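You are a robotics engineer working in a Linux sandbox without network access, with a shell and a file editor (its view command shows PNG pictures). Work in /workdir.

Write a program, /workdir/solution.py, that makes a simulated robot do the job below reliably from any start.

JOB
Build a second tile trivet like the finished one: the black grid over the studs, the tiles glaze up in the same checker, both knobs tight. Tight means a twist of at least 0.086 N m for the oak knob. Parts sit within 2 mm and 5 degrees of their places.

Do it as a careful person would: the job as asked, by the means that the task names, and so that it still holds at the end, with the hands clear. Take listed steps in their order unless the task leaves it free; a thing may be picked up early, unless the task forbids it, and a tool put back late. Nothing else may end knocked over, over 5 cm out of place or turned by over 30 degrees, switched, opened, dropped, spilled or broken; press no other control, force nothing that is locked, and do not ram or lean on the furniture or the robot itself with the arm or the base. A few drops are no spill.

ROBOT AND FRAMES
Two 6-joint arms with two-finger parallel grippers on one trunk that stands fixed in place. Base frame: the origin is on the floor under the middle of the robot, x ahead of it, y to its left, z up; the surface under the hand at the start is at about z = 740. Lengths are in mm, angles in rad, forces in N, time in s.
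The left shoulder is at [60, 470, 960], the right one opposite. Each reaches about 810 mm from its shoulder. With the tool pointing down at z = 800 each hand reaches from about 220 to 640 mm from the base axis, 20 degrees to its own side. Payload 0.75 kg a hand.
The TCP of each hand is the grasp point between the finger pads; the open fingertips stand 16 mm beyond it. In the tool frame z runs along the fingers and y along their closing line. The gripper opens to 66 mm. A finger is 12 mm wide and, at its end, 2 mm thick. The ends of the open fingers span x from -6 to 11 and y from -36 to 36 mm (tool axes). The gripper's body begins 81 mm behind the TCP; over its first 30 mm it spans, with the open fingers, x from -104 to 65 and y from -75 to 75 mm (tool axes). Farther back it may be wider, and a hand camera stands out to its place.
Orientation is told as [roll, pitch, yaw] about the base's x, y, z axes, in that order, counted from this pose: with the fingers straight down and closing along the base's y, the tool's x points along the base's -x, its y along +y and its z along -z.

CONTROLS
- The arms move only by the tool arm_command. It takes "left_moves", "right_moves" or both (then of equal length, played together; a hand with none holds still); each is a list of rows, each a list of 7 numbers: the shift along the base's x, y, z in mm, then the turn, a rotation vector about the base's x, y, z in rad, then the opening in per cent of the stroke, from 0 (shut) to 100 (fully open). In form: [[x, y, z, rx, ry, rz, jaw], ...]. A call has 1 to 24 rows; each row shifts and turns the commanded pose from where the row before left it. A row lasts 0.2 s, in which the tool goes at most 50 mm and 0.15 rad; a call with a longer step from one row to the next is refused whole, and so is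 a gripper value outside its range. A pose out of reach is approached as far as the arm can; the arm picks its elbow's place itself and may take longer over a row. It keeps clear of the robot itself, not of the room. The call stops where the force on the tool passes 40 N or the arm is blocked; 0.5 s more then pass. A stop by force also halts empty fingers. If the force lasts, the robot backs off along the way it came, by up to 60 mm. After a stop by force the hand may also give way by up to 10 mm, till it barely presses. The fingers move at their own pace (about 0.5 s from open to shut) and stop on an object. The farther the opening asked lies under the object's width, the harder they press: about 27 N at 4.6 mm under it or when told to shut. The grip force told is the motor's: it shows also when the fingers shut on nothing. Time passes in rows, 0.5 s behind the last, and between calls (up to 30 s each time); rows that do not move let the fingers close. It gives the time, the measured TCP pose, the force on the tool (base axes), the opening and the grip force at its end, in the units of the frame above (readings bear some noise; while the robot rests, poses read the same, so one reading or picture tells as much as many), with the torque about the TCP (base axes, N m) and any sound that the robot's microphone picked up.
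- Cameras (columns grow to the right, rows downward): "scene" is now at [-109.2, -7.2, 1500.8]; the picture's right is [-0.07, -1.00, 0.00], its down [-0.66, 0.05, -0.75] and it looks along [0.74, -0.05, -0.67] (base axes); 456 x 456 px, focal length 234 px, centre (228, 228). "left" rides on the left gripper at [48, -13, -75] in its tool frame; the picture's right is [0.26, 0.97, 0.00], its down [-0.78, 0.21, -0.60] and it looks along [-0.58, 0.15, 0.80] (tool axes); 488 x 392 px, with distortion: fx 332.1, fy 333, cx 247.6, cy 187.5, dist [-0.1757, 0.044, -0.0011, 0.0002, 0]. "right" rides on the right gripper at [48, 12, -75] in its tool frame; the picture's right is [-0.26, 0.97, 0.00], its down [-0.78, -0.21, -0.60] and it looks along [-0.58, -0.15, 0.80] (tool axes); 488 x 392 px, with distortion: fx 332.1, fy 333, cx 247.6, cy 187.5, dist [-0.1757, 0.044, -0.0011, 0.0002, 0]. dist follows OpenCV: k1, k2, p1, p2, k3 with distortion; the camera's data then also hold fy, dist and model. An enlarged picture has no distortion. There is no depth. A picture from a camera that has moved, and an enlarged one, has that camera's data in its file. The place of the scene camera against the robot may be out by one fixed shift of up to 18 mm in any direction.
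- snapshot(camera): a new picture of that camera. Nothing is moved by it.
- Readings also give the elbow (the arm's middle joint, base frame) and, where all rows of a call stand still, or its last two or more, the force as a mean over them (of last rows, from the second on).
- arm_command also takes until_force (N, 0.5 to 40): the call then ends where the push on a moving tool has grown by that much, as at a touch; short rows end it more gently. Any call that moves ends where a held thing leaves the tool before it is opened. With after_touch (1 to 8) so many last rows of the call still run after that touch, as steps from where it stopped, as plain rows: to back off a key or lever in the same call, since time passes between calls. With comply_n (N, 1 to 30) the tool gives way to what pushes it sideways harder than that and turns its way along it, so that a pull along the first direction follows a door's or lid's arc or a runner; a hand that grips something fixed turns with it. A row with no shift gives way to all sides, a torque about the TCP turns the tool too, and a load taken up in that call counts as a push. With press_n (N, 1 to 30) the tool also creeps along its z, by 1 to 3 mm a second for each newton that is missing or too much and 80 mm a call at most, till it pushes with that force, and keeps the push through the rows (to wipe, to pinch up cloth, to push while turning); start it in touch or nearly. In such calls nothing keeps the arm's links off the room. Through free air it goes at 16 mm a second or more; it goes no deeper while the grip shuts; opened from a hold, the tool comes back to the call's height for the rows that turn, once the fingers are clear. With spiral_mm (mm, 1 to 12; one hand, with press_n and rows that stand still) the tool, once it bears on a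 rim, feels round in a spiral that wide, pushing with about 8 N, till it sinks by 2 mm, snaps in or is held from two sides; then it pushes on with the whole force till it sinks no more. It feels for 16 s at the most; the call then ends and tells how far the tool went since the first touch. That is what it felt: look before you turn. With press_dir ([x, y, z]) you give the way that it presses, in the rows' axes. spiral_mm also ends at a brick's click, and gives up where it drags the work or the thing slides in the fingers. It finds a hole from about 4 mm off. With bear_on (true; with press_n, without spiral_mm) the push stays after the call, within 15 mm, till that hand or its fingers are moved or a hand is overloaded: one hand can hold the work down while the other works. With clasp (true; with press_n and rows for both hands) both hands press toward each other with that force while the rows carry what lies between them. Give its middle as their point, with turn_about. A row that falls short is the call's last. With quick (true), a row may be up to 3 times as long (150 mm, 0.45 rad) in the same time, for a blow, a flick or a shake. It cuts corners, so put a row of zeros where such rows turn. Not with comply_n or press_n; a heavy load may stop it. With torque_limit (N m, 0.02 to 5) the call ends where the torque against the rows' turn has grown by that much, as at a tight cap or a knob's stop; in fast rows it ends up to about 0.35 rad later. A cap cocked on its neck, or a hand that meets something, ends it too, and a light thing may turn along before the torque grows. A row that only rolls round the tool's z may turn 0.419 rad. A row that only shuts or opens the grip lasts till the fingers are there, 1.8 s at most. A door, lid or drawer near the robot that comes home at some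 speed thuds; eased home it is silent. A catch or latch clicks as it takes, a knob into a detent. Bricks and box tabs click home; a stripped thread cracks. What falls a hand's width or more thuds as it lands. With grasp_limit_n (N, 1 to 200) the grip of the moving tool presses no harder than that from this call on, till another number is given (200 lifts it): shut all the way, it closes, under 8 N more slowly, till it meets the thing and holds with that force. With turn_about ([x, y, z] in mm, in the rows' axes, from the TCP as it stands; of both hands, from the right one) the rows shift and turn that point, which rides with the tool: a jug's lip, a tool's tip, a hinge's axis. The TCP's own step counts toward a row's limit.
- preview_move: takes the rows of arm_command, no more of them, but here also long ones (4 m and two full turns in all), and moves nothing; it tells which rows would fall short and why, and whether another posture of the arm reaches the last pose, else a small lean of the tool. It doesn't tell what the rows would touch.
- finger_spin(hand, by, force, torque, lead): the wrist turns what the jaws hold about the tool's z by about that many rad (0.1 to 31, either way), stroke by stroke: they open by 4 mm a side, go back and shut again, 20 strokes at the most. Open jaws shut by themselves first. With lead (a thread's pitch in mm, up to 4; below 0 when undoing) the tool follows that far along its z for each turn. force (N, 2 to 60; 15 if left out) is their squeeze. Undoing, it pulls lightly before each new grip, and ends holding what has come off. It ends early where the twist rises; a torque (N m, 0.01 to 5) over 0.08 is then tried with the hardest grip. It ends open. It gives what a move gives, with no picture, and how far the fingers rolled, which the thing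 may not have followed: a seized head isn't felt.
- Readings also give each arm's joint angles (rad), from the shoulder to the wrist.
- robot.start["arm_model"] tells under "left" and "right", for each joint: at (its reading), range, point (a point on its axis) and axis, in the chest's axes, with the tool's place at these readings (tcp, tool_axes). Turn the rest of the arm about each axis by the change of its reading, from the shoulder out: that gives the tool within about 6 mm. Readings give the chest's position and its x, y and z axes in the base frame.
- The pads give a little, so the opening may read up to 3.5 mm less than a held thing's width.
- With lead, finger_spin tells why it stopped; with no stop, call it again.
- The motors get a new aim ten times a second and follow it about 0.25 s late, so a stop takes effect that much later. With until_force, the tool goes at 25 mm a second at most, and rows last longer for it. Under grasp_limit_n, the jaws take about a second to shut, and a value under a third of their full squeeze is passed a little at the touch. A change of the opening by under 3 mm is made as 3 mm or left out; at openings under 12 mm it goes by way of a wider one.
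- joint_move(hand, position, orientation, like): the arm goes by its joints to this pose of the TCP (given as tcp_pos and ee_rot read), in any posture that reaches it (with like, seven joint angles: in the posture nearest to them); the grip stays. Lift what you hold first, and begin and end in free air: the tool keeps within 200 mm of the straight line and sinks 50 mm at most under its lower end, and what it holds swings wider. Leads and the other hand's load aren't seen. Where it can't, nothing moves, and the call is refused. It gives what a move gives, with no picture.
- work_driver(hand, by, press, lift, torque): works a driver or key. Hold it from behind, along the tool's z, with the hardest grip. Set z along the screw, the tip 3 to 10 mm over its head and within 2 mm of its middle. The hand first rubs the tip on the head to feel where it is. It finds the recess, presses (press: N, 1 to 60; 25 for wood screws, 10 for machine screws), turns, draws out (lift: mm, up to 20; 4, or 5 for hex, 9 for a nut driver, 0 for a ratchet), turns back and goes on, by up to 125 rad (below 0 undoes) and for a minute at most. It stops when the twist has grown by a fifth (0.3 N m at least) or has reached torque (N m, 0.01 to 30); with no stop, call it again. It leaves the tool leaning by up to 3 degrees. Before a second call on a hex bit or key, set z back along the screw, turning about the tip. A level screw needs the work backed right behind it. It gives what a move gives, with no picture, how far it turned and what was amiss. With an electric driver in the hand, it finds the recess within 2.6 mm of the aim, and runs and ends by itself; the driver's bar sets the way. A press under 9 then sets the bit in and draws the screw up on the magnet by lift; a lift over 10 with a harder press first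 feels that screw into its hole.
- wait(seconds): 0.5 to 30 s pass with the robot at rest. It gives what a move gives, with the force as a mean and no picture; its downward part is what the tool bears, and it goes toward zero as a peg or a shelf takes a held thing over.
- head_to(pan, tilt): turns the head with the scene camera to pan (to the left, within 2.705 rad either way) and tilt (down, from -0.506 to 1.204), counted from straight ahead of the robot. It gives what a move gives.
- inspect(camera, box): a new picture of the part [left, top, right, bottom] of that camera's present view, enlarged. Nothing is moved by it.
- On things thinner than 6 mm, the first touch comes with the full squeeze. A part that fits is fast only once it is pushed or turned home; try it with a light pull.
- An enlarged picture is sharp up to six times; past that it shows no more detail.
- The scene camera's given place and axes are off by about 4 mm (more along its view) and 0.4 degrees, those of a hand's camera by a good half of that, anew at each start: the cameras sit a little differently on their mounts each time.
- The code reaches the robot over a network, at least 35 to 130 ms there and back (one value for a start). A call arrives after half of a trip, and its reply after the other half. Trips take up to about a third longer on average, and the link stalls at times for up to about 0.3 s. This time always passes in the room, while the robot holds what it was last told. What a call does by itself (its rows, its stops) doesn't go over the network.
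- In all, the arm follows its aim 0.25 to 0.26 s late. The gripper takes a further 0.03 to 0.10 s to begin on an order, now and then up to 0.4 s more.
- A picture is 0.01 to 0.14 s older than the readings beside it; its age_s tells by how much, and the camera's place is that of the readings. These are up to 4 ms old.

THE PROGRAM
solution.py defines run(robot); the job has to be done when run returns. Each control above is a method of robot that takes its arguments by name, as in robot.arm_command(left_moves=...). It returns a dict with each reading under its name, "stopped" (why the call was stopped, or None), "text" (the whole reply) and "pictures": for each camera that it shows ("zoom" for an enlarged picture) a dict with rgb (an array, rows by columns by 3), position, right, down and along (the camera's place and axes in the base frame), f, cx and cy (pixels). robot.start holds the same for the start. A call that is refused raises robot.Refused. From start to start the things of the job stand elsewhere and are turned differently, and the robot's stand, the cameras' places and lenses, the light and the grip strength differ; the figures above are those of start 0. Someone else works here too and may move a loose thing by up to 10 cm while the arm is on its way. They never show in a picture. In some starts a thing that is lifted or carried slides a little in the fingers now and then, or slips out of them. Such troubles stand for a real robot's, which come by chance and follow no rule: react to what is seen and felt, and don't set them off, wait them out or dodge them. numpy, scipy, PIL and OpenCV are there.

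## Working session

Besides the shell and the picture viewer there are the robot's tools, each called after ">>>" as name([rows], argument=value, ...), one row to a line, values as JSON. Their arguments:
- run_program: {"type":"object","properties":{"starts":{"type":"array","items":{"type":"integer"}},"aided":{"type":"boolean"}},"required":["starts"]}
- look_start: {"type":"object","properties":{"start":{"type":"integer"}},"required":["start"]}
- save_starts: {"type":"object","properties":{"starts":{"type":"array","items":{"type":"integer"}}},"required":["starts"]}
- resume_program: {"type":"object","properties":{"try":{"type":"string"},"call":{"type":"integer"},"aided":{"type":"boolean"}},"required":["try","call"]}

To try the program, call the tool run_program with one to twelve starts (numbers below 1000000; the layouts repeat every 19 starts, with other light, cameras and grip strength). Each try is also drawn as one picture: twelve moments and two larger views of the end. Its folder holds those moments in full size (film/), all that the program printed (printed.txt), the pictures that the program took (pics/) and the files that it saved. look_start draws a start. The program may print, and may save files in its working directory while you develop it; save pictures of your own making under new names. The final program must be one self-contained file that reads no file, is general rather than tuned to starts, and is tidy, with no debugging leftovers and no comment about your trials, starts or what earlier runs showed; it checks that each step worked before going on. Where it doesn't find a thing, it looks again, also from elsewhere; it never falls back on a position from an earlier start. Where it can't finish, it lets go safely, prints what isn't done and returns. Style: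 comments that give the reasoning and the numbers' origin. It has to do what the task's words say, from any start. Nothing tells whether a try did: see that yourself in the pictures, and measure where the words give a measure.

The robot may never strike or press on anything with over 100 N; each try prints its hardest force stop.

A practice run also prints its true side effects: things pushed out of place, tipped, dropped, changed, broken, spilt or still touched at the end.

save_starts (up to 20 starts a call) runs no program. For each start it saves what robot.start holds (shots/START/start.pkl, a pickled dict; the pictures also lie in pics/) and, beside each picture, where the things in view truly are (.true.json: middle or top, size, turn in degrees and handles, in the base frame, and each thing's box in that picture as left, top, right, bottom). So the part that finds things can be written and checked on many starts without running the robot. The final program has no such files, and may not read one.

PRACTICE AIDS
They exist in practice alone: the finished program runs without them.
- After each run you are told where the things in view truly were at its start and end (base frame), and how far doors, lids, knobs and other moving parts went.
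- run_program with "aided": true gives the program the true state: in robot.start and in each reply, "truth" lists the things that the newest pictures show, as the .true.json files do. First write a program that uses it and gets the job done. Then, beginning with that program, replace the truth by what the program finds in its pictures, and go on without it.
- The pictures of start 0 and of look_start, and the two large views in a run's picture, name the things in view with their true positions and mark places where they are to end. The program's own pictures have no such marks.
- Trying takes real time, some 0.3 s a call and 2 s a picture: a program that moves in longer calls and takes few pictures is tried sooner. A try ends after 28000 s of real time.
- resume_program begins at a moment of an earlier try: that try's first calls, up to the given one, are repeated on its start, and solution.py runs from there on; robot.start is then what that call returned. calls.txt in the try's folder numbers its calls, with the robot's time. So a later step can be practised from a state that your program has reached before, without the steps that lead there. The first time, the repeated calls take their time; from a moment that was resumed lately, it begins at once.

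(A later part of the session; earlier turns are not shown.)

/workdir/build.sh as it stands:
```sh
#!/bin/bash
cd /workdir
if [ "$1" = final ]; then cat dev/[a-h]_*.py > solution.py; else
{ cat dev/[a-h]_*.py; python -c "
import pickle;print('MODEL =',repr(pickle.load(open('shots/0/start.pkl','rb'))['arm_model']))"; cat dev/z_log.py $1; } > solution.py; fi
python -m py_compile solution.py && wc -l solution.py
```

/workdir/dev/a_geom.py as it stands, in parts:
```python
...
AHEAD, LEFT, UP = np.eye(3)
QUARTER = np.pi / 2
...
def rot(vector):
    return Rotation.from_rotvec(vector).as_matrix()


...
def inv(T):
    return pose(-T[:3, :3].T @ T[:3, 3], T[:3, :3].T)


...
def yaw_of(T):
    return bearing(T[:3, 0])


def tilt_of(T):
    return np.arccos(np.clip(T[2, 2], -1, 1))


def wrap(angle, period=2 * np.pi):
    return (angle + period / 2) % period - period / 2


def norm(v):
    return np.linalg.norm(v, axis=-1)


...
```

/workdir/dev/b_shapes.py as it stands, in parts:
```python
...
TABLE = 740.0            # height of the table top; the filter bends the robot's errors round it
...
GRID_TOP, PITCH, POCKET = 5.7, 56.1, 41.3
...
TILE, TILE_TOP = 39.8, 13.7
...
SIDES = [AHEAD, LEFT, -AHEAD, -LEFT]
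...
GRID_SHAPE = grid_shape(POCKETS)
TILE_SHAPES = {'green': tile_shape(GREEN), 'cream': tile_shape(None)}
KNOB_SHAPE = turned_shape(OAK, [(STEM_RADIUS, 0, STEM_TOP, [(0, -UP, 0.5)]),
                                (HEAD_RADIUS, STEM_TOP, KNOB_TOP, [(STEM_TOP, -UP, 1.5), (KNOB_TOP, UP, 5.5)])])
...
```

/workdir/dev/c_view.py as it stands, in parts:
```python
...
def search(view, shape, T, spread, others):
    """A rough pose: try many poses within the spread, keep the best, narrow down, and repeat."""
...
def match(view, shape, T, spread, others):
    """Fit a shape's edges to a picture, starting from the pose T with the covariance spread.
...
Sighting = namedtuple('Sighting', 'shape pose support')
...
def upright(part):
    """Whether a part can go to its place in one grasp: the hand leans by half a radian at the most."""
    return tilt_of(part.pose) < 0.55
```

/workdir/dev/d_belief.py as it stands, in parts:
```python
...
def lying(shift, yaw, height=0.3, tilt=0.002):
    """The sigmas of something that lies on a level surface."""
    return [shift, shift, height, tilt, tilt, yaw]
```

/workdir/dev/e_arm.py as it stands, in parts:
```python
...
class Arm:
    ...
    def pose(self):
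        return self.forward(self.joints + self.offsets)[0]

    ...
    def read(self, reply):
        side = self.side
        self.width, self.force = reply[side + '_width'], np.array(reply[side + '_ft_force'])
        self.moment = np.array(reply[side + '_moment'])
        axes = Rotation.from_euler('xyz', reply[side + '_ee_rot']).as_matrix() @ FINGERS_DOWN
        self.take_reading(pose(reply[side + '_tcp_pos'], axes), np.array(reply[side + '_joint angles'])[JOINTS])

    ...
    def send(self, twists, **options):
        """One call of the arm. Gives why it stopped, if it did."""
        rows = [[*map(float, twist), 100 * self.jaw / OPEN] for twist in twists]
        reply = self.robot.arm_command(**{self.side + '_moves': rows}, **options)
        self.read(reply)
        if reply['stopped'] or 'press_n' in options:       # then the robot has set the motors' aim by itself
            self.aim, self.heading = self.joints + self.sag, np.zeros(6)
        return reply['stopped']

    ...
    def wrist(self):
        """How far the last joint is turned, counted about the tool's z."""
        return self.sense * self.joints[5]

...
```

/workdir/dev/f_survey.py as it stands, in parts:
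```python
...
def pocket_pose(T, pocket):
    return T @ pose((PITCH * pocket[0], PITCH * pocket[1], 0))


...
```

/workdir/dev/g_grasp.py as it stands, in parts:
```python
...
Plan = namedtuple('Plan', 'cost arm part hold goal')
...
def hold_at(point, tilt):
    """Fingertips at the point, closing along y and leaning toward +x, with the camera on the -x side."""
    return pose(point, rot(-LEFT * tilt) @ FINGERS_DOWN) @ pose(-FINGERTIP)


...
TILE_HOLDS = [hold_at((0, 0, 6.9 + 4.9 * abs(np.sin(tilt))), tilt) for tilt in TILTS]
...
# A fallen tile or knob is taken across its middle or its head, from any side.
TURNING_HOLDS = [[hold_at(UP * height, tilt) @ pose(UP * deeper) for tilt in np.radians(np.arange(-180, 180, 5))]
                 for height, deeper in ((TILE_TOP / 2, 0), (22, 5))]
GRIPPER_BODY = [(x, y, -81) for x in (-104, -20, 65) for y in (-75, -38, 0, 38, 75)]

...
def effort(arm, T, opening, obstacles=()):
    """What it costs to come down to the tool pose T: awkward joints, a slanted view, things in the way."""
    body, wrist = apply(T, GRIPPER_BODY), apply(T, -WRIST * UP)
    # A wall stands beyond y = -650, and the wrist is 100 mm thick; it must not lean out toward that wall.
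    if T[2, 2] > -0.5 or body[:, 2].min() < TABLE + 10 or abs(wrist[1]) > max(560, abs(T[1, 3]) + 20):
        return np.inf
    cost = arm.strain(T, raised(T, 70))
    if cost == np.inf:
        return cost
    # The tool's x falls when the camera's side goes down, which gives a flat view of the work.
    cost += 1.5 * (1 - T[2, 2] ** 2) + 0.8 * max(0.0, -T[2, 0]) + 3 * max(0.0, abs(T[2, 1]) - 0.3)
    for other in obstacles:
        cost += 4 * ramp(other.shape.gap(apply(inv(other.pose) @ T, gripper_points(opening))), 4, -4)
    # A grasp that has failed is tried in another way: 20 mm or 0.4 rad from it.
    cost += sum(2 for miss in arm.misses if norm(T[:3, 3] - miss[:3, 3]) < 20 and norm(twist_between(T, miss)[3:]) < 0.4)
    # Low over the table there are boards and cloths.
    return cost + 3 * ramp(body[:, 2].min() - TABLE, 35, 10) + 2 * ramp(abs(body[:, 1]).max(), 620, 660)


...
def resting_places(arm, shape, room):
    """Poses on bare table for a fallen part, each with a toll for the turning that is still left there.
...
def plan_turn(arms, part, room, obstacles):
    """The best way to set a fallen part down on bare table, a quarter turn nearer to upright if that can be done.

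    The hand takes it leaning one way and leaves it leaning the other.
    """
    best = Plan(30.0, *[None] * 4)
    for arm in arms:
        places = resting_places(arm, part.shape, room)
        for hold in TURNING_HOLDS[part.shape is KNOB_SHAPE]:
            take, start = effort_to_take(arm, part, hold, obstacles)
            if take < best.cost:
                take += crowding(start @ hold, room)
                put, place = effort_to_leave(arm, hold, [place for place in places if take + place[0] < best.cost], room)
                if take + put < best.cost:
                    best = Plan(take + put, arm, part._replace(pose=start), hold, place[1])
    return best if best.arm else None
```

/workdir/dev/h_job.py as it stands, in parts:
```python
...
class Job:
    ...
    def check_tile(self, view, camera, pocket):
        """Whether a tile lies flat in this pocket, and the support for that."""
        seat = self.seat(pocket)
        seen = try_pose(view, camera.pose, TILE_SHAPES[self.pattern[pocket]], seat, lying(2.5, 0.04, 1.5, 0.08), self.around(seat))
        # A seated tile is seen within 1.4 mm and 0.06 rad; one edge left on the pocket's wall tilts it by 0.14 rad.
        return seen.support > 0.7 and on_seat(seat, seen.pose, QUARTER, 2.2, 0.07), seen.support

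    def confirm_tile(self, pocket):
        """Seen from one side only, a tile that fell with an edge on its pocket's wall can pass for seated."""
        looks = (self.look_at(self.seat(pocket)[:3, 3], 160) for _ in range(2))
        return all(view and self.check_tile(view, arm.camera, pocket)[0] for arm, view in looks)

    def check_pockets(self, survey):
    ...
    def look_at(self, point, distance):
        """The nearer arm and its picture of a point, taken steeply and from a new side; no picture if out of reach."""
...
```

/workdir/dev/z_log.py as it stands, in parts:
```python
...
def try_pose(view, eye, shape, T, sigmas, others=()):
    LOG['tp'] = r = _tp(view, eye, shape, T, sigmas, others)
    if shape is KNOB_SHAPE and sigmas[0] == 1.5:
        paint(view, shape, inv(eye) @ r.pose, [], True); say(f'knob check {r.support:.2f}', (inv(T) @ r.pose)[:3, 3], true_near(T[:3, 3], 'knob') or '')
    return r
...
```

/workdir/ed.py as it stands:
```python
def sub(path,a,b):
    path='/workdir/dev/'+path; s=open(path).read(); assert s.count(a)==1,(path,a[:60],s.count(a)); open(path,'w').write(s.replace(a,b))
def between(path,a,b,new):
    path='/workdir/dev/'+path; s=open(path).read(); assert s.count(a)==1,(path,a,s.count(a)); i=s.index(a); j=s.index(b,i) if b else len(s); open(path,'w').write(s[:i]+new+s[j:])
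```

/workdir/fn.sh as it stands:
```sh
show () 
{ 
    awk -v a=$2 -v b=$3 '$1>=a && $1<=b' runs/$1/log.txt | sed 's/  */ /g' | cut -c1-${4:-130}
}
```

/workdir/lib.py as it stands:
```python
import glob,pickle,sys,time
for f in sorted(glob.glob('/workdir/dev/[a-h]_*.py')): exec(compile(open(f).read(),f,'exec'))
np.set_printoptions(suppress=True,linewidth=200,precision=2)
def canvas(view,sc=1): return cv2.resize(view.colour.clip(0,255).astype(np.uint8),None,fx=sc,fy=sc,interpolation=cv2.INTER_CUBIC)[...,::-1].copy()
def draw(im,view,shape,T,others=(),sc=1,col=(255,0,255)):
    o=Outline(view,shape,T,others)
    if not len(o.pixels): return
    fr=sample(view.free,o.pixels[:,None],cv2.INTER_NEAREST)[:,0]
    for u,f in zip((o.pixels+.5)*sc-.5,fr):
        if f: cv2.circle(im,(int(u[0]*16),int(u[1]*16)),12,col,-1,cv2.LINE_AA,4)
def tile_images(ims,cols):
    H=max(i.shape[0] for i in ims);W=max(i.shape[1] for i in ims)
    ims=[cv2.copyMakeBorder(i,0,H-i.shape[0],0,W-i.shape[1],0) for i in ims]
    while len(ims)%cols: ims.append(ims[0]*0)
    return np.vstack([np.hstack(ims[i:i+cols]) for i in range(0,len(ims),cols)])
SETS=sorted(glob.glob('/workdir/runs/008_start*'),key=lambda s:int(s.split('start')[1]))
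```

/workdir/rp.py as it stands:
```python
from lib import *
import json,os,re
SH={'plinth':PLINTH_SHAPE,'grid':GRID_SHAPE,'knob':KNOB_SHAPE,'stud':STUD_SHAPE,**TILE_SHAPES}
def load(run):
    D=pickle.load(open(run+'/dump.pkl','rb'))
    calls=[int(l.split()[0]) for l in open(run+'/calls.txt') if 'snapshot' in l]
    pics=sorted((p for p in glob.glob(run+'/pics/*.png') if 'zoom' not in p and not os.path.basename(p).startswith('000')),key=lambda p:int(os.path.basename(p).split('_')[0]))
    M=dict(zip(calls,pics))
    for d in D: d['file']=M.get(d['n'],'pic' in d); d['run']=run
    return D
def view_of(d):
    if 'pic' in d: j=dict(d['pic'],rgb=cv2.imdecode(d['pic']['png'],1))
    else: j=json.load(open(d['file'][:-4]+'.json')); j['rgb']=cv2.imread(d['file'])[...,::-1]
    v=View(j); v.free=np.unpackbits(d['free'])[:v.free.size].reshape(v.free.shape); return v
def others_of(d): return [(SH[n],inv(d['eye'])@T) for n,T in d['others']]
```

```bash
cd /workdir; ./build.sh; cat > t20.py <<'E'
from rp import *
D=pickle.load(open('runs/038_start39/dump.pkl','rb'))
for d in D:
    if d['kind']=='see' and d['shape']=='grid' and 300<d['n']<640:
        v=view_of(d); G=d['eye']@d['T']
        f,_,s=match(v,GRID_SHAPE,d['T'],d['spread'],others_of(d)); G=d['eye']@f
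        out=[]
        for p,c in (((0,-1),'cream'),((0,1),'cream'),((1,0),'cream')):
            seat=pocket_pose(G,p); oth=[Sighting(SH[n],T,1) for n,T in d['others'] if norm(T[:3,3]-seat[:3,3])>12]+[Sighting(GRID_SHAPE,G,1)]
            r=try_pose(v,d['eye'],TILE_SHAPES[c],seat,lying(2.5,.04,1.5,.08),oth); l=inv(seat)@r.pose
            out.append(f"{r.support:5.2f} xy{norm(l[:2,3]):.1f} z{l[2,3]:4.1f} t{np.degrees(tilt_of(l)):4.1f}")
        print(d['n'],round(norm(d['eye'][:3,3]-pocket_pose(G,(0,-1))[:3,3])),' | '.join(out))
E
OMP_NUM_THREADS=1 python t20.py
```

```text
2224 solution.py
328 191 -1.00 xy0.0 z 0.0 t 0.0 |  1.00 xy0.8 z-0.0 t 0.6 |  1.00 xy0.4 z-0.6 t 3.4
353 157 -1.00 xy0.0 z 0.0 t 0.0 |  0.91 xy1.4 z-0.1 t 1.7 | -1.00 xy0.0 z 0.0 t 0.0
356 130 -1.00 xy0.0 z 0.0 t 0.0 |  1.00 xy0.3 z-0.1 t 1.5 | -1.00 xy0.0 z 0.0 t 0.0
362 120 -1.00 xy0.0 z 0.0 t 0.0 |  0.99 xy0.3 z-0.1 t 2.5 | -1.00 xy0.0 z 0.0 t 0.0
365 164  1.00 xy2.4 z-0.8 t 5.9 |  0.97 xy0.7 z 0.1 t 1.6 |  1.00 xy0.6 z 0.4 t 0.2
406 280  1.00 xy3.2 z 1.0 t 8.4 |  0.83 xy0.6 z-0.1 t 3.4 |  0.99 xy0.6 z-0.3 t 0.6
425 278  0.99 xy3.1 z 1.1 t 8.4 |  1.00 xy1.0 z 0.3 t 2.4 |  0.99 xy0.5 z-0.4 t 0.6
445 282  0.77 xy2.6 z 1.7 t 2.0 |  1.00 xy1.1 z 0.3 t 2.5 |  0.98 xy0.5 z-0.3 t 0.6
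465 282  0.75 xy2.7 z 1.8 t 1.6 |  1.00 xy1.2 z 0.3 t 2.8 |  0.99 xy0.6 z-0.6 t 0.7
485 281  0.78 xy2.8 z 1.6 t 2.0 |  1.00 xy1.1 z 0.3 t 2.6 |  0.98 xy0.6 z-0.7 t 0.7
506 283  0.75 xy3.0 z 1.4 t 1.5 |  1.00 xy0.9 z 0.2 t 2.9 |  0.99 xy0.3 z-0.4 t 0.8
526 282  0.71 xy3.2 z 1.3 t 1.7 |  1.00 xy0.7 z 0.2 t 2.4 |  0.98 xy0.4 z-0.5 t 0.6
528 250  0.79 xy1.7 z 1.7 t 3.7 |  1.00 xy0.5 z-0.4 t 0.6 |  0.99 xy0.2 z-0.2 t 0.5
530 269  0.89 xy1.1 z 1.6 t 5.0 |  0.98 xy0.4 z-0.2 t 1.0 |  0.88 xy1.2 z 0.6 t10.1
532 222  0.97 xy3.0 z 1.4 t 8.3 |  1.00 xy1.2 z-0.5 t 3.9 |  0.97 xy0.2 z 0.1 t 0.5
537 243  0.80 xy0.4 z 1.9 t 2.6 |  0.95 xy1.1 z-0.2 t 4.1 |  1.00 xy0.4 z 0.4 t 1.5
551 273  0.89 xy0.8 z 1.2 t 4.9 |  0.97 xy0.1 z 1.1 t 0.8 |  1.00 xy0.1 z 0.3 t 1.2
560 293  0.63 xy5.1 z-0.8 t 7.0 |  1.00 xy0.2 z 0.5 t 1.4 |  1.00 xy0.2 z 0.0 t 1.3
569 222  1.00 xy2.7 z 1.6 t 8.0 |  1.00 xy2.2 z-1.1 t 2.3 | -1.00 xy0.0 z 0.0 t 0.0
583 224  1.00 xy2.5 z 1.7 t 7.9 |  1.00 xy0.8 z-0.1 t 1.6 |  0.98 xy1.1 z 0.4 t 2.6
594 267  1.00 xy2.5 z 1.7 t 7.9 | -1.00 xy0.0 z 0.0 t 0.0 | -1.00 xy0.0 z 0.0 t 0.0
612 265  1.00 xy2.3 z 1.5 t 7.6 |  0.88 xy0.7 z-0.0 t 1.4 |  1.00 xy0.3 z 0.3 t 1.4
636 305  0.55 xy6.2 z-1.5 t 6.4 |  0.99 xy0.8 z-0.6 t 0.9 |  0.78 xy3.7 z-1.0 t 5.3
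```

>>> resume_program(try="038_start42", call=476, aided=true)

```text
start 42: the program ran to its end; ended at 1406 s after 343 calls; force stops 0; side effects: none; picture: runs/039_start42/film.png
truly, at the start (base frame, mm): bare oak plinth middle [473.0, -17.0, 758.0], turned -38.0 degrees; black tile grid middle [433.0, -329.0, 764.0], turned -90.0 degrees; green tile middle [389.0, 334.0, 756.0], turned -92.0 degrees; cream tile middle [381.0, 186.0, 756.0], turned -169.0 degrees; green tile middle [393.0, 260.0, 756.0], turned -85.0 degrees; cream tile middle [470.0, 189.0, 756.0], turned -84.0 degrees; green tile middle [463.0, 337.0, 756.0], turned -89.0 degrees; cream tile middle [466.0, 263.0, 756.0], turned -91.0 degrees; green tile middle [540.0, 266.0, 756.0], turned -88.0 degrees; cream tile middle [544.0, 192.0, 756.0], turned -90.0 degrees; green tile middle [537.0, 340.0, 756.0], turned -86.0 degrees; oak knob middle [360.0, -461.0, 765.0], turned -90.0 degrees; oak knob middle [316.0, -521.0, 756.0], turned 115.0 degrees; tile board middle [466.0, 263.0, 744.0], turned -88.0 degrees; grid board middle [433.0, -329.0, 750.0], turned -90.0 degrees
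truly, at the end (base frame, mm): bare oak plinth middle [347.0, -2.0, 758.0], turned -89.0 degrees; black tile grid middle [348.0, -2.0, 762.0], turned 91.0 degrees; green tile middle [348.0, -3.0, 766.0], turned 91.0 degrees; cream tile middle [292.0, -4.0, 766.0], turned -89.0 degrees; green tile middle [403.0, 54.0, 766.0], turned -179.0 degrees; cream tile middle [347.0, 53.0, 766.0], turned -179.0 degrees; green tile middle [291.0, 52.0, 766.0], turned 91.0 degrees; cream tile middle [348.0, -58.0, 766.0], turned 91.0 degrees; green tile middle [405.0, -58.0, 766.0], turned -89.0 degrees; cream tile middle [404.0, -2.0, 766.0], turned -89.0 degrees; green tile middle [293.0, -59.0, 766.0], turned -89.0 degrees; oak knob middle [349.0, -109.0, 781.0], turned 75.0 degrees; oak knob middle [346.0, 105.0, 781.0], turned -32.0 degrees; grid board middle [433.0, -329.0, 750.0], turned -90.0 degrees; tile board middle [466.0, 263.0, 744.0], turned -88.0 degrees
Starting over from a new look: row 1 steps farther than a row can; nothing moved
  38   849 EXC s) for first in range(0, len(rows), 24))
             ~~~~~~~~~^^^^^^^^^^^^^^^^^^^^^^^^^^^^^^^^
 339  1400 cpu 44
```

```bash
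cd /workdir; . ./fn.sh; grep -v "check head" runs/039_start42/log.txt | head -60 | cut -c1-170
```

```text
   2   782 take_stock 
  11   784   see grid 1.00 d3.3/1.0 [344.6  -7.9 760. ] yaw91.2 tilt0.0
  12   784   see grid 1.00 d0.4/0.1 [344.8  -8.  760. ] yaw91.2 tilt0.1
  12   784 take_stock: edge 244.0 on True filled 9 loose c[605 642 740]0.72 k[ 314 -527  736]0.94
  12   784 screw_knob 
  12   784   gather 2
  13   800     travel: right miss[-0.2 -2.8  0.3] [-0.2  0.2 -0.1] F[-4. -8. -0.]
  14   800     see grid 1.00 d19.9/2.7 [342.8  -6.  760. ] yaw91.1 tilt0.0
  15   804     travel: right miss[ 0.2 -0.3 -1.5] [-0.1 -0.2 -0.2] F[-6. -8.  0.]
  16   804     see grid 1.00 d1.2/0.1 [341.5  -5.2 760. ] yaw91.0 tilt0.0
  17   808     travel: right miss[ 0.3  1.1 -0.1] [ 0.1  0.1 -0.2] F[ -6. -11.   0.]
  18   808     see grid 0.88 d0.9/0.3 [341.1  -4.7 760. ] yaw90.9 tilt0.0
  18   808     stance knob 0.78 off[-16.   5.   9.] [361.3 -65.3 763.3] yaw0.0 tilt0.0 TRUE z784 t54
  20   816     travel: right miss[ 0.8 -0.9  0.8] [-0.3 -0.1  0.5] F[ -8. -11.   1.]
  21   816     see grid 1.00 d0.5/0.2 [340.5  -4.8 760. ] yaw90.9 tilt0.0
  21   816     stance knob 0.95 off[-14.   9.  15.] [371.3 -51.2 775.8] yaw-127.8 tilt53.9 TRUE z784 t54
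  21   816   gather: k[ 314 -527  753]t0 k[364 -62 785]t54
  21   816   set_aside Sighting(sha
  21   816     turn cost 1.1 right lean 19>-29 [371.3 -51.2 775.8] yaw54.3 tilt53.9 -> [ 288.9 -174.9  740.9] yaw135.0 tilt5.7 2s
  23   826     travel: right miss[-1.3 -0.3 -1.8] [-0.4  0.4 -0.1] F[ 8. 10. -3.]
  25   828     see knob 0.90 d1.0/2.4 [371.1 -51.3 776.3] yaw53.4 tilt56.2
  25   828     grab right knob tilt21 q[ 0.93  0.51  1.69  0.01  0.57 -0.02]
  27   830       settle: True miss[-0.9  0.1 -0.1] [ 0.  -0.   0.2] F[-6. -8.  3.]
  28   831       grip: 0 -> 28.2
  30   833     see knob 0.92 d2.7/3.2 held [ 7.9 -0.2 28.7] yaw-179.6 tilt141.8
  31   839     travel: right miss[-1.2  2.6  1.2] [0.7 0.5 0.2] F[1. 2. 3.]
  32   839     see knob 0.95 d0.9/1.2 held [ 8.1 -0.1 29.3] yaw-179.3 tilt140.6
  32   839     set_down [[  -0.7    
  33   840       >> arm_command right hand out of reach, approached as far as the arm can: row 3 (row 3: the arm would meet the robot's body; short by 8.0 mm and 0.0 rad)
  34   841       >> arm_command right hand out of reach, approached as far as the arm can: row 3 (row 3: the arm would meet the robot's body; short by 11.0 mm and 0.0 rad
  36   844       settle: False miss[ 0.8  8.1 35.6] [2.5 0.2 1.3] F[0. 2. 4.]
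  37   848       >> arm_command right hand out of reach, approached as far as the arm can: row 16 (row 16: the arm would meet the robot's body; short by 3.0 mm and 0.0 ra
  37   848       push: miss[ 1.7  9.5 39.2] [2.6 0.1 1.5] F[-0. -1.  3.]
  37   848       release at [ 290.4 -164.6  778.3] yaw136.7 tilt7.9
  38   849         grip: 44 -> 43.4
  38   849 EXC s) for first in range(0, len(rows), 24))
             ~~~~~~~~~^^^^^^^^^^^^^^^^^^^^^^^^^^^^^^^^^^^
  File "solution.py", line 754, in send
    reply = self.robot.arm_command(**{self.side + '_moves': rows}, **options)
  File "solution.py", line 2106, in f
    r = getattr(s.r, n)(**k); LOG['calls'] += 1; LOG['clock'] = r.get('clock', LOG['clock'])
           ~~~~~~~~~~~~^^
Refused: row 1 steps farther than a row can; nothing moved

  38   849 take_stock 
  48   852   see grid 1.00 d0.1/0.0 [340.6  -4.6 760. ] yaw90.9 tilt0.0
  49   852   see grid 1.00 d0.1/0.0 [340.6  -4.6 760. ] yaw90.9 tilt0.0
  49   852 take_stock: edge 242.0 on True filled 9 loose k[ 294 -167  736]0.95 k[ 308 -524  736]0.95
  49   852 screw_knob 
  49   852   gather 2
  49   852   gather: k[ 294 -167  753]t0 k[ 308 -524  753]t0
  49   852   put_on [Sighting(sh
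  51   868     travel: right miss[-0.4 -0.2 -1.6] [-0.4  0.2  0.3] F[2. 1. 4.]
  52   868     stance knob 1.00 off[-3.  1.  4.] [ 290.9 -166.2  740.8] yaw-0.0 tilt0.0 TRUE z756 t0
  54   870     see knob 0.90 d0.6/0.4 [ 291.5 -166.1  741. ] yaw0.4 tilt0.1
  54   870     grab right knob tilt-0 q[0.92 0.42 1.97 0.01 0.71 0.93]
```

```bash
cd /workdir; grep -h ">>" runs/03[0-9]_*/log.txt | sed 's/^ *[0-9]* *[0-9]* *//; s/[0-9.]\+/N/g' | cut -c1-150 | sort | uniq -c | sort -rn | head -20; grep -l "out of reach, appr" runs/0[23]*/log.txt; cat > solution.py <<'E'
import numpy as np, re
def run(robot):
    p=np.array(robot.start['right_tcp_pos']); r0=np.array(robot.start['right_ee_rot'])
    from scipy.spatial.transform import Rotation as R
    R0=R.from_euler('xyz',r0)
    for name,rv in (('down',(0,0,0)),('yaw90',(0,0,1.57)),('pitch-.6',(0,-.6,0))):
      for y in (-150,):
        for x in (120,160,180,200,220,240,260,280,300,330):
            turn=(R.from_rotvec(rv)*R0.inv()).as_rotvec()
            rows=[[*(np.array([x,y,930])-p),*turn,100]]+[[0,0,-10,0,0,0,100]]*21
            t=robot.preview_move(right_moves=[[float(v) for v in r] for r in rows])['text']
            m=re.search(r'row (\d+)',t)
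            print(name,x,y,(930-10*(int(m.group(1))-1)) if m else None,'body' in t)
    print(t[:600])
E
```

```text
     31 >> arm_command stopped in row N (right hand): the torque grew by the amount asked; the commanded pose is now the measured one
     24 >> arm_command stopped in row N (left hand): the torque grew by the amount asked; the commanded pose is now the measured one
     16 >> arm_command the right tool went since the first touch: [-N, -N, -N] | stopped in row N (right hand): it sank and bears again, or is held from two s
      8 >> arm_command the right tool went since the first touch: [N, -N, -N]
      8 >> arm_command the left tool went since the first touch: [-N, N, -N] | stopped in row N (left hand): it sank and bears again, or is held from two side
      6 >> arm_command stopped in row N (left hand): the held thing left the tool; the commanded pose is now the measured one
      5 >> arm_command the right tool went since the first touch: [N, N, -N] | stopped in row N (right hand): it sank and bears again, or is held from two sid
      3 >> arm_command the right tool went since the first touch: [N, N, -N]
      3 >> arm_command stopped in row N (right hand): the held thing left the tool; the commanded pose is now the measured one
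      3 >> arm_command right hand out of reach, approached as far as the arm can: row N (row N: the arm would meet the robot's body; short by N mm and N rad)
      2 >> arm_command the right tool went since the first touch: [N, -N, -N] | stopped in row N (right hand): it sank and bears again, or is held from two si
      2 >> arm_command the right tool went since the first touch: [-N, N, N]
      2 >> arm_command left hand out of reach, approached as far as the arm can: row N (row N: the arm can't take that pose from this posture; short by N mm a
      1 >> arm_command the right wrist leant on something, up to N N | stopped in row N (right hand): the arm was blocked; the commanded pose is now the measu
      1 >> arm_command the right wrist leant on something, up to N N
      1 >> arm_command the right tool went since the first touch: [-N, N, -N] | stopped in row N (right hand): it sank and bears again, or is held from two si
      1 >> arm_command the right forearm leant on something, up to N N | stopped in row N (right hand): the arm was blocked; the commanded pose is now the mea
      1 >> arm_command the right forearm leant on something, up to N N | stopped in row N (right hand): the arm was blocked (forearm on something outside); th
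      1 >> arm_command the right forearm leant on something, up to N N
runs/023_start22/log.txt
runs/026_start22/log.txt
runs/035_start7/log.txt
runs/038_start43/log.txt
runs/039_start42/log.txt
```

>>> run_program(starts=[42])

```text
start 42: the program ran to its end; ended at 2 s after 30 calls; force stops 0; side effects: none; picture: runs/040_start42/film.png
truly, at the start (base frame, mm): bare oak plinth middle [473.0, -17.0, 758.0], turned -38.0 degrees; black tile grid middle [433.0, -329.0, 764.0], turned -90.0 degrees; green tile middle [389.0, 334.0, 756.0], turned -92.0 degrees; cream tile middle [381.0, 186.0, 756.0], turned -169.0 degrees; green tile middle [393.0, 260.0, 756.0], turned -85.0 degrees; cream tile middle [470.0, 189.0, 756.0], turned -84.0 degrees; green tile middle [463.0, 337.0, 756.0], turned -89.0 degrees; cream tile middle [466.0, 263.0, 756.0], turned -91.0 degrees; green tile middle [540.0, 266.0, 756.0], turned -88.0 degrees; cream tile middle [544.0, 192.0, 756.0], turned -90.0 degrees; green tile middle [537.0, 340.0, 756.0], turned -86.0 degrees; oak knob middle [360.0, -461.0, 765.0], turned -90.0 degrees; oak knob middle [316.0, -521.0, 756.0], turned 115.0 degrees; tile board middle [466.0, 263.0, 744.0], turned -88.0 degrees; grid board middle [433.0, -329.0, 750.0], turned -90.0 degrees
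truly, at the end (base frame, mm): bare oak plinth middle [473.0, -17.0, 758.0], turned -38.0 degrees; black tile grid middle [433.0, -329.0, 764.0], turned -90.0 degrees; green tile middle [389.0, 334.0, 756.0], turned -92.0 degrees; cream tile middle [381.0, 186.0, 756.0], turned -169.0 degrees; green tile middle [393.0, 260.0, 756.0], turned -85.0 degrees; cream tile middle [470.0, 189.0, 756.0], turned -84.0 degrees; green tile middle [463.0, 337.0, 756.0], turned -89.0 degrees; cream tile middle [466.0, 263.0, 756.0], turned -91.0 degrees; green tile middle [540.0, 266.0, 756.0], turned -88.0 degrees; cream tile middle [544.0, 192.0, 756.0], turned -90.0 degrees; green tile middle [537.0, 340.0, 756.0], turned -86.0 degrees; oak knob middle [360.0, -461.0, 765.0], turned -90.0 degrees; oak knob middle [316.0, -521.0, 756.0], turned 115.0 degrees; tile board middle [466.0, 263.0, 744.0], turned -88.0 degrees; grid board middle [433.0, -329.0, 750.0], turned -90.0 degrees
down 120 -150 840 True
down 160 -150 840 True
down 180 -150 840 True
down 200 -150 780 True
down 220 -150 750 True
down 240 -150 740 True
down 260 -150 None False
down 280 -150 None False
down 300 -150 None False
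down 330 -150 None False
yaw90 120 -150 840 True
yaw90 160 -150 840 True
yaw90 180 -150 840 True
yaw90 200 -150 840 True
yaw90 220 -150 820 True
yaw90 240 -150 750 True
yaw90 260 -150 None False
yaw90 280 -150 None False
yaw90 300 -150 None False
yaw90 330 -150 None False
pitch-.6 120 -150 840 True
pitch-.6 160 -150 840 True
pitch-.6 180 -150 830 True
pitch-.6 200 -150 810 True
pitch-.6 220 -150 800 True
pitch-.6 240 -150 790 True
pitch-.6 260 -150 790 True
pitch-.6 280 -150 730 True
pitch-.6 300 -150 None False
pitch-.6 330 -150 None False
every row is in reach
```

```bash
cd /workdir; for r in 035_start7 038_start43 026_start22; do grep -B3 -A3 "out of reach, appr" runs/$r/log.txt | cut -c1-220; echo; done
```

```text
  21    53   push: miss[ 2.7  3.3 -0.6] [ 0.1 -0.   2. ] F[ 9. -8. -8.]
  23    55   settle: False miss[2.8 3.  0.8] [-0.  -0.1  1.6] F[-7. 10.  5.]
  23    55   release at [349.9  63.1 740.8] yaw-88.4 tilt0.1
  24    57     >> arm_command left hand out of reach, approached as far as the arm can: row 1 (row 1: the arm can't take that pose from this posture; short by 0.0 mm and 0.052 rad)
  24    57     grip: 66 -> 65.9
  25    58 take_stock 
  33    61   see plinth 0.92 d0.9/0.4 [353.6  65.5 739.9] yaw92.4 tilt0.1

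  22    41   push: miss[ 3.1  1.1 -0.3] [-0.1 -0.1  2.1] F[-6.  9.  1.]
  24    43   settle: False miss[3.1 1.6 0.3] [-0.1 -0.1  1.9] F[0. 1. 4.]
  24    43   release at [350.6  19.7 740.5] yaw-88.1 tilt0.2
  25    44     >> arm_command left hand out of reach, approached as far as the arm can: row 1 (row 1: the arm can't take that pose from this posture; short by 0.0 mm and 0.07 rad)
  25    44     grip: 66 -> 65.6
  26    46 take_stock 
  36    49   see plinth 0.74 d3.7/0.5 [351.8  19.4 740.1] yaw-87.5 tilt0.0

 118   291 set_tile (1, -1)
 118   291   TROUBLE the left arm does not reach
 118   291 take_stock 
 119   292   >> arm_command left hand out of reach, approached as far as the arm can: row 2 (row 2: the arm is stretched; short by 16.0 mm and 0.0 rad)
 128   295   see grid 0.93 d0.0/0.0 [358.6 -55.2 759.9] yaw87.9 tilt0.1
 130   295   see grid 1.00 d0.0/0.0 [358.7 -55.2 759.9] yaw87.9 tilt0.1
 130   295   check head (0, 1) True 0.91 xy0.3 z0.3 t0.4 y0.4 TRUE z766 t0
--
 157   361 release at [418.8  -0.1 768.4] yaw-91.3 tilt8.8
 158   362   grip: 48 -> 47.8
 159   364 set_tile (1, -1)
 160   365   >> arm_command right hand out of reach, approached as far as the arm can: row 1 (row 1: the arm is stretched; short by 9.0 mm and 0.0 rad)
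 163   374   travel: left miss[ 0.8 -0.7  0.9] [ 0.  0. -0.] F[-4.  6.  1.]
 164   374   stance green 0.97 off[ 4.1  3.6 -0.5] [375.  194.8 746.8] yaw3.3 tilt0.1
 166   376   see green 0.93 d2.7/0.1 [374.  194.5 748.7] yaw3.4 tilt0.0
```

```bash
cd /workdir; python - <<'E'
import glob,re,numpy as np
M=[]
for f in glob.glob('runs/03[4-8]_*/log.txt'):
    for l in open(f):
        m=re.search(r'travel: \w+ miss\[([^\]]*)\]',l)
        if m: M.append((np.linalg.norm([float(x) for x in m.group(1).split()]),f,l.strip()[:90]))
M.sort(reverse=True); print(len(M)); [print(round(a,1),b,c) for a,b,c in M[:8]]
E
cat > t21.py <<'E'
from rp import *
from multiprocessing import Pool
def check(v,eye,shape,seat,oth):
    starts=[seat]+[seat@pose(2*s+UP*GRID_TOP/2,rot(np.cross(s,UP)*0.145)) for s in SIDES]
    R=[try_pose(v,eye,shape,T,lying(2.5,.04,1.5,.08) if k==0 else lying(2,.04,.5,.02),oth) for k,T in enumerate(starts)]
    out=[]
    for r in R:
        l=inv(seat)@r.pose; out.append((r.support,norm(l[:2,3]),l[2,3],tilt_of(l),wrap(yaw_of(l),QUARTER)))
    return out
def one(run):
    D=pickle.load(open(run+'/dump.pkl','rb')); L=open(run+'/log.txt').read().split('\n'); res=[]
    for l in L:
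        m=re.match(r'\s*(\d+).*check hand \((-?\d), (-?\d)\) (\w+) .*',l)
        if not m: continue
        n=int(m.group(1)); p=(int(m.group(2)),int(m.group(3)))
        d=[d for d in D if d['n']==n and d['kind']=='see' and d['shape']=='grid'][-1]
        v=view_of(d); f,_,s=match(v,GRID_SHAPE,d['T'],d['spread'],others_of(d)); G=d['eye']@f; seat=pocket_pose(G,p)
        c=[k for k,T in d['others'] if norm(T[:3,3]-seat[:3,3])<5]
        if not c: continue
        oth=[Sighting(SH[k],T,1) for k,T in d['others'] if norm(T[:3,3]-seat[:3,3])>12]+[Sighting(GRID_SHAPE,G,1)]
        res.append((run[5:],n,l.split('check hand')[1],check(v,d['eye'],SH[c[0]],seat,oth)))
    return res
if __name__=='__main__':
    runs=[r for r in sorted(glob.glob('runs/03[5-8]_*')) if os.path.exists(r+'/dump.pkl')]
    R=sum(Pool(8).map(one,runs),[])
    D=pickle.load(open('runs/038_start39/dump.pkl','rb'))
    for d in D:
        if d['kind']=='see' and d['shape']=='grid' and 364<d['n']<640:
            v=view_of(d); f,_,s=match(v,GRID_SHAPE,d['T'],d['spread'],others_of(d)); G=d['eye']@f; seat=pocket_pose(G,(0,-1))
            oth=[Sighting(SH[n],T,1) for n,T in d['others'] if norm(T[:3,3]-seat[:3,3])>12]+[Sighting(GRID_SHAPE,G,1)]
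            R.append(('U39',d['n'],'TRUE z769',check(v,d['eye'],SH['cream'],seat,oth)))
    pickle.dump(R,open('/tmp/R.pkl','wb'))
E
OMP_NUM_THREADS=1 python t21.py; python - <<'E'
import pickle,numpy as np
np.set_printoptions(suppress=True,precision=2,linewidth=200)
R=pickle.load(open('/tmp/R.pkl','rb')); print(len(R))
A=np.array([r[3] for r in R if r[0]!='U39' and ('z766' in r[2] or 'TRUE' not in r[2] or 'z762' in r[2]) and ' True ' in r[2]])
print(len(A)); print('seated: pct 0 1 5 50 95 99 100');
for k,n in enumerate(('sup','xy','z','tilt')): print(n,np.percentile(A[:,0,k],[0,1,5,50,95,99,100]))
un=lambda a:(a[1:,3]>.09)
gain=np.array([max([s for s,u in zip(a[1:,0],un(a)) if u],default=0)-a[0,0] for a in A]); print('gain',np.percentile(gain,[0,5,50,75,95,99,100]))
for r in R:
    a=np.array(r[3])
    if r[0]=='U39' or ' False ' in r[2] or ('TRUE' in r[2] and 'z766' not in r[2] and 'z762' not in r[2]): print(r[0],r[1],r[2][-50:],a[0],'gain %.2f'%(max([s for s,u in zip(a[1:,0],un(a)) if u],default=0)-a[0,0]))
E
```

```text
1536
23.1 runs/038_start43/log.txt 586  1100     travel: right miss[ 2.5 22.8  2.6] [-0.6 -0.6  3.8] F[-1.  8.  6.]
21.0 runs/035_start7/log.txt 469  1021   travel: left miss[-17.3  -5.9 -10.4] [-0.2  1.  -0.8] F[-8. 10.  3.]
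15.0 runs/035_start9/log.txt 367   712   travel: left miss[ -4.    7.9 -12.1] [0.4 1.7 0.3] F[17. -6. -4.]
12.2 runs/035_start7/log.txt 358   831   travel: left miss[-10.2  -1.3  -6.6] [ 0.1  0.6 -0.1] F[-4.  8.  0.]
10.8 runs/035_start9/log.txt 292   568   travel: left miss[-10.1   3.4  -1.8] [0.4 0.3 0.2] F[-5. 14.  0.]
10.7 runs/035_start9/log.txt 378   728   travel: left miss[-8.3  2.8 -6.2] [ 1.5  0.7 -0.2] F[ 11. -16.  -4.]
10.6 runs/038_start43/log.txt 592  1118 travel: right miss[10.4  1.   1.6] [ 0.5 -1.4 -1.2] F[-6. -4.  2.]
10.4 runs/035_start7/log.txt 249   632   travel: left miss[-5.5  8.  -3.8] [ 0.3  1.5 -0. ] F[15. -2. -2.]
290
264
seated: pct 0 1 5 50 95 99 100
sup [0.82 0.85 0.9  0.98 1.   1.   1.  ]
xy [0.01 0.08 0.23 0.82 1.46 1.8  1.89]
z [-4.46 -2.13 -0.57  0.22  1.16  1.77  1.97]
tilt [0.   0.   0.   0.01 0.04 0.06 0.07]
gain [-0.36 -0.17 -0.1  -0.07 -0.01  0.05  0.07]
035_start2 392 -1) False 0.99 xy0.7 z-1.9 t4.3 y-0.3 TRUE z766 t0 [ 0.99  0.65 -1.92  0.07 -0.01] gain -0.14
035_start8 430 -1) False 0.95 xy3.9 z1.9 t12.7 y0.8 TRUE z769 t10 [0.95 3.89 1.9  0.22 0.01] gain 0.02
036_start25 96  (1, 1) False 0.84 xy2.8 z2.6 t0.7 y-0.2  [ 0.84  2.76  2.56  0.01 -0.  ] gain -0.11
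036_start36 160  (1, -1) False 0.96 xy0.9 z-1.3 t4.7 y-0.0  [ 0.97  0.84 -1.08  0.08 -0.  ] gain -0.09
037_start25 101  (-1, -1) False 0.89 xy2.1 z2.3 t0.5 y0.3  [0.89 2.1  2.29 0.01 0.01] gain -0.10
037_start75 118  (-1, -1) False 0.89 xy2.6 z2.4 t0.9 y1.0  [0.89 2.51 2.34 0.02 0.02] gain -0.14
038_start44 272 , -1) False 0.89 xy2.2 z1.7 t1.0 y0.2 TRUE z766 t0 [0.89 2.24 1.73 0.02 0.  ] gain -0.08
U39 365 TRUE z769 [ 1.    2.41 -0.82  0.1  -0.01] gain -0.06
U39 406 TRUE z769 [1.   3.24 1.02 0.15 0.02] gain -0.09
U39 425 TRUE z769 [0.99 3.12 1.08 0.15 0.02] gain -0.07
U39 445 TRUE z769 [0.77 2.57 1.73 0.03 0.01] gain 0.14
U39 465 TRUE z769 [ 0.75  2.7   1.77  0.03 -0.  ] gain 0.16
U39 485 TRUE z769 [0.78 2.76 1.61 0.03 0.  ] gain 0.14
U39 506 TRUE z769 [0.75 2.96 1.38 0.03 0.  ] gain 0.17
U39 526 TRUE z769 [0.71 3.16 1.29 0.03 0.01] gain 0.21
U39 528 TRUE z769 [0.79 1.73 1.68 0.07 0.  ] gain 0.13
U39 530 TRUE z769 [0.89 1.06 1.57 0.09 0.04] gain 0.04
U39 532 TRUE z769 [0.97 2.96 1.43 0.14 0.01] gain -0.01
U39 537 TRUE z769 [ 0.8   0.41  1.91  0.05 -0.03] gain 0.19
U39 551 TRUE z769 [ 0.89  0.77  1.23  0.09 -0.03] gain 0.06
U39 560 TRUE z769 [ 0.63  5.06 -0.77  0.12 -0.06] gain 0.28
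U39 569 TRUE z769 [1.   2.72 1.64 0.14 0.01] gain 0.00
U39 583 TRUE z769 [1.   2.47 1.71 0.14 0.  ] gain -0.03
U39 594 TRUE z769 [1.   2.53 1.68 0.14 0.  ] gain -0.03
U39 612 TRUE z769 [1.   2.35 1.54 0.13 0.  ] gain -0.02
U39 636 TRUE z769 [ 0.55  6.24 -1.45  0.11  0.02] gain 0.45
```

```bash
cd /workdir; python - <<'E'
from ed import *
H='h_job.py'
sub('e_arm.py','''        if reply['stopped'] or 'press_n' in options:       # then the robot has set the motors' aim by itself
            self.aim, self.heading = self.joints + self.sag, np.zeros(6)
        return reply['stopped']''','''        stopped = reply['stopped'] or ('it is too near the robot itself' if "robot's body" in reply['text'] else None)
        if stopped or 'press_n' in options:       # then the robot has set the motors' aim by itself
            self.aim, self.heading = self.joints + self.sag, np.zeros(6)
        return stopped''')
sub('g_grasp.py',"for x in (-104, -20, 65) for y","for x in (-104, -62, -20, 22, 65) for y")
sub('g_grasp.py','''    # A wall stands beyond y = -650, and the wrist is 100 mm thick; it must not lean out toward that wall.
    if T[2, 2] > -0.5 or body[:, 2].min() < TABLE + 10 or abs(wrist[1]) > max(560, abs(T[1, 3]) + 20):
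        return np.inf
''','''    # The robot's own deck reaches to x = 180 at z = 825, by preview_move. A wall stands beyond y = -650,
    # and the wrist, 100 mm thick, must not lean out toward it.
    floor = np.where(body[:, 0] < 190, 830, TABLE + 10)
    if T[2, 2] > -0.5 or (body[:, 2] < floor).any() or abs(wrist[1]) > max(560, abs(T[1, 3]) + 20):
        return np.inf
''')
sub('g_grasp.py','''    best = Plan(30.0, *[None] * 4)
    for arm in arms:
        places = resting_places(arm, part.shape, room)
        for hold in TURNING_HOLDS[part.shape is KNOB_SHAPE]:''','''    best = Plan(30.0, *[None] * 4)
    holds = KNOB_TURNS if part.shape is KNOB_SHAPE else TILE_HOLDS if upright(part) else TILE_TURNS
    for arm in arms:
        places = resting_places(arm, part.shape, room)
        for hold in holds:''')
sub('g_grasp.py','''TURNING_HOLDS = [[hold_at(UP * height, tilt) @ pose(UP * deeper) for tilt in np.radians(np.arange(-180, 180, 5))]
                 for height, deeper in ((TILE_TOP / 2, 0), (22, 5))]''','''TILE_TURNS = [hold_at(UP * TILE_TOP / 2, tilt) for tilt in np.radians(np.arange(-180, 180, 5))]
KNOB_TURNS = [hold_at(UP * 22, tilt) @ pose(UP * 5) for tilt in np.radians(np.arange(-180, 180, 5))]''')
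sub(H,"return seen.support > 0.7 and on_seat","return seen.support > 0.81 and on_seat")
sub(H,'''        looks = (self.look_at(self.seat(pocket)[:3, 3], 160) for _ in range(2))
        return all(view and self.check_tile(view, arm.camera, pocket)[0] for arm, view in looks)
''','''        verdicts = []
        while max(verdicts.count(True), verdicts.count(False)) < 2:
            arm, view = self.look_at(self.seat(pocket)[:3, 3], 160)
            verdicts.append(view is not None and self.check_tile(view, arm.camera, pocket)[0])
        return verdicts[-1]
''')
sub(H,'''can pass for seated."""''','''can pass for seated.

        So a hand looks from other sides, till two of its looks agree.
        """''')
E
cat dev/t*.py 2>/dev/null | head -0; ls *.py | tr '\n' ' '; sed -n 1,40p t13.py
```

```text
ck.py dump.py ed.py grips.py lib.py lowest.py m1.py m10.py m11.py m2.py m3.py m4.py m5.py m6.py m7.py m8.py m9.py mont.py reach.py rp.py sl.py sm.py solution.py t1.py t10.py t11.py t12.py t13.py t2.py t20.py t21.py t3.py t4.py t5.py t6.py t7.py t8.py t9.py tools_list.py x1.py x2.py x3.py x4.py x5.py xs.py from rp import *
from multiprocessing import Pool
def work(run):
    try: D=pickle.load(open(run+'/dump.pkl','rb'))
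    except Exception: return []
    out=[]
    for d in D:
        if d['kind']=='held' and d['shape'] in('green','cream','knob') and np.trace(d['spread'][:3,:3])>25:
            v=view_of(d); sh=SH[d['shape']]; T=d['T']; ims=[]; s=f"{run[-11:]} {d['n']} {d['shape']}"
            R=d['eye'][:3,:3].T   # base->camera
            A=T[:3,:3]
            for sig,pre in(([4,.5,4,.03,.15,.03],0),([2.5,.5,2.2,.02,.08,.02],2.0)):
                K=np.kron(np.eye(2),A); sp=K@np.diag(np.square(sig))@K.T
                F,_,sup=match(v,sh,nudged(T,np.r_[R@(-UP*pre),0,0,0]),sp,[])
                t=twist_between(T,F); s+=f" | {sup:.2f} {(A.T@t[:3]).round(1)} {np.degrees(A.T@t[3:]).round(0)}"
                im=canvas(v,2); draw(im,v,sh,F,sc=2); c=(v.pixels(T[:3,3])*2).astype(int); im=im[max(0,c[1]-190):c[1]+170,max(0,c[0]-180):c[0]+180]; cv2.putText(im,f"{run[-6:]} {d['n']} {sup:.2f}",(4,14),0,.5,(0,0,255)); ims.append(im)
            out.append((s,ims))
    return out
if __name__=='__main__':
    R=sum(Pool(6).map(work,sorted(glob.glob('/workdir/runs/03[3-7]_start*'))),[])
    for s,_ in R: print(s)
    cv2.imwrite('/tmp/m.png',cv2.resize(tile_images(sum((i for _,i in R[-12:]),[]),6),None,fx=.75,fy=.75,interpolation=cv2.INTER_AREA))
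```

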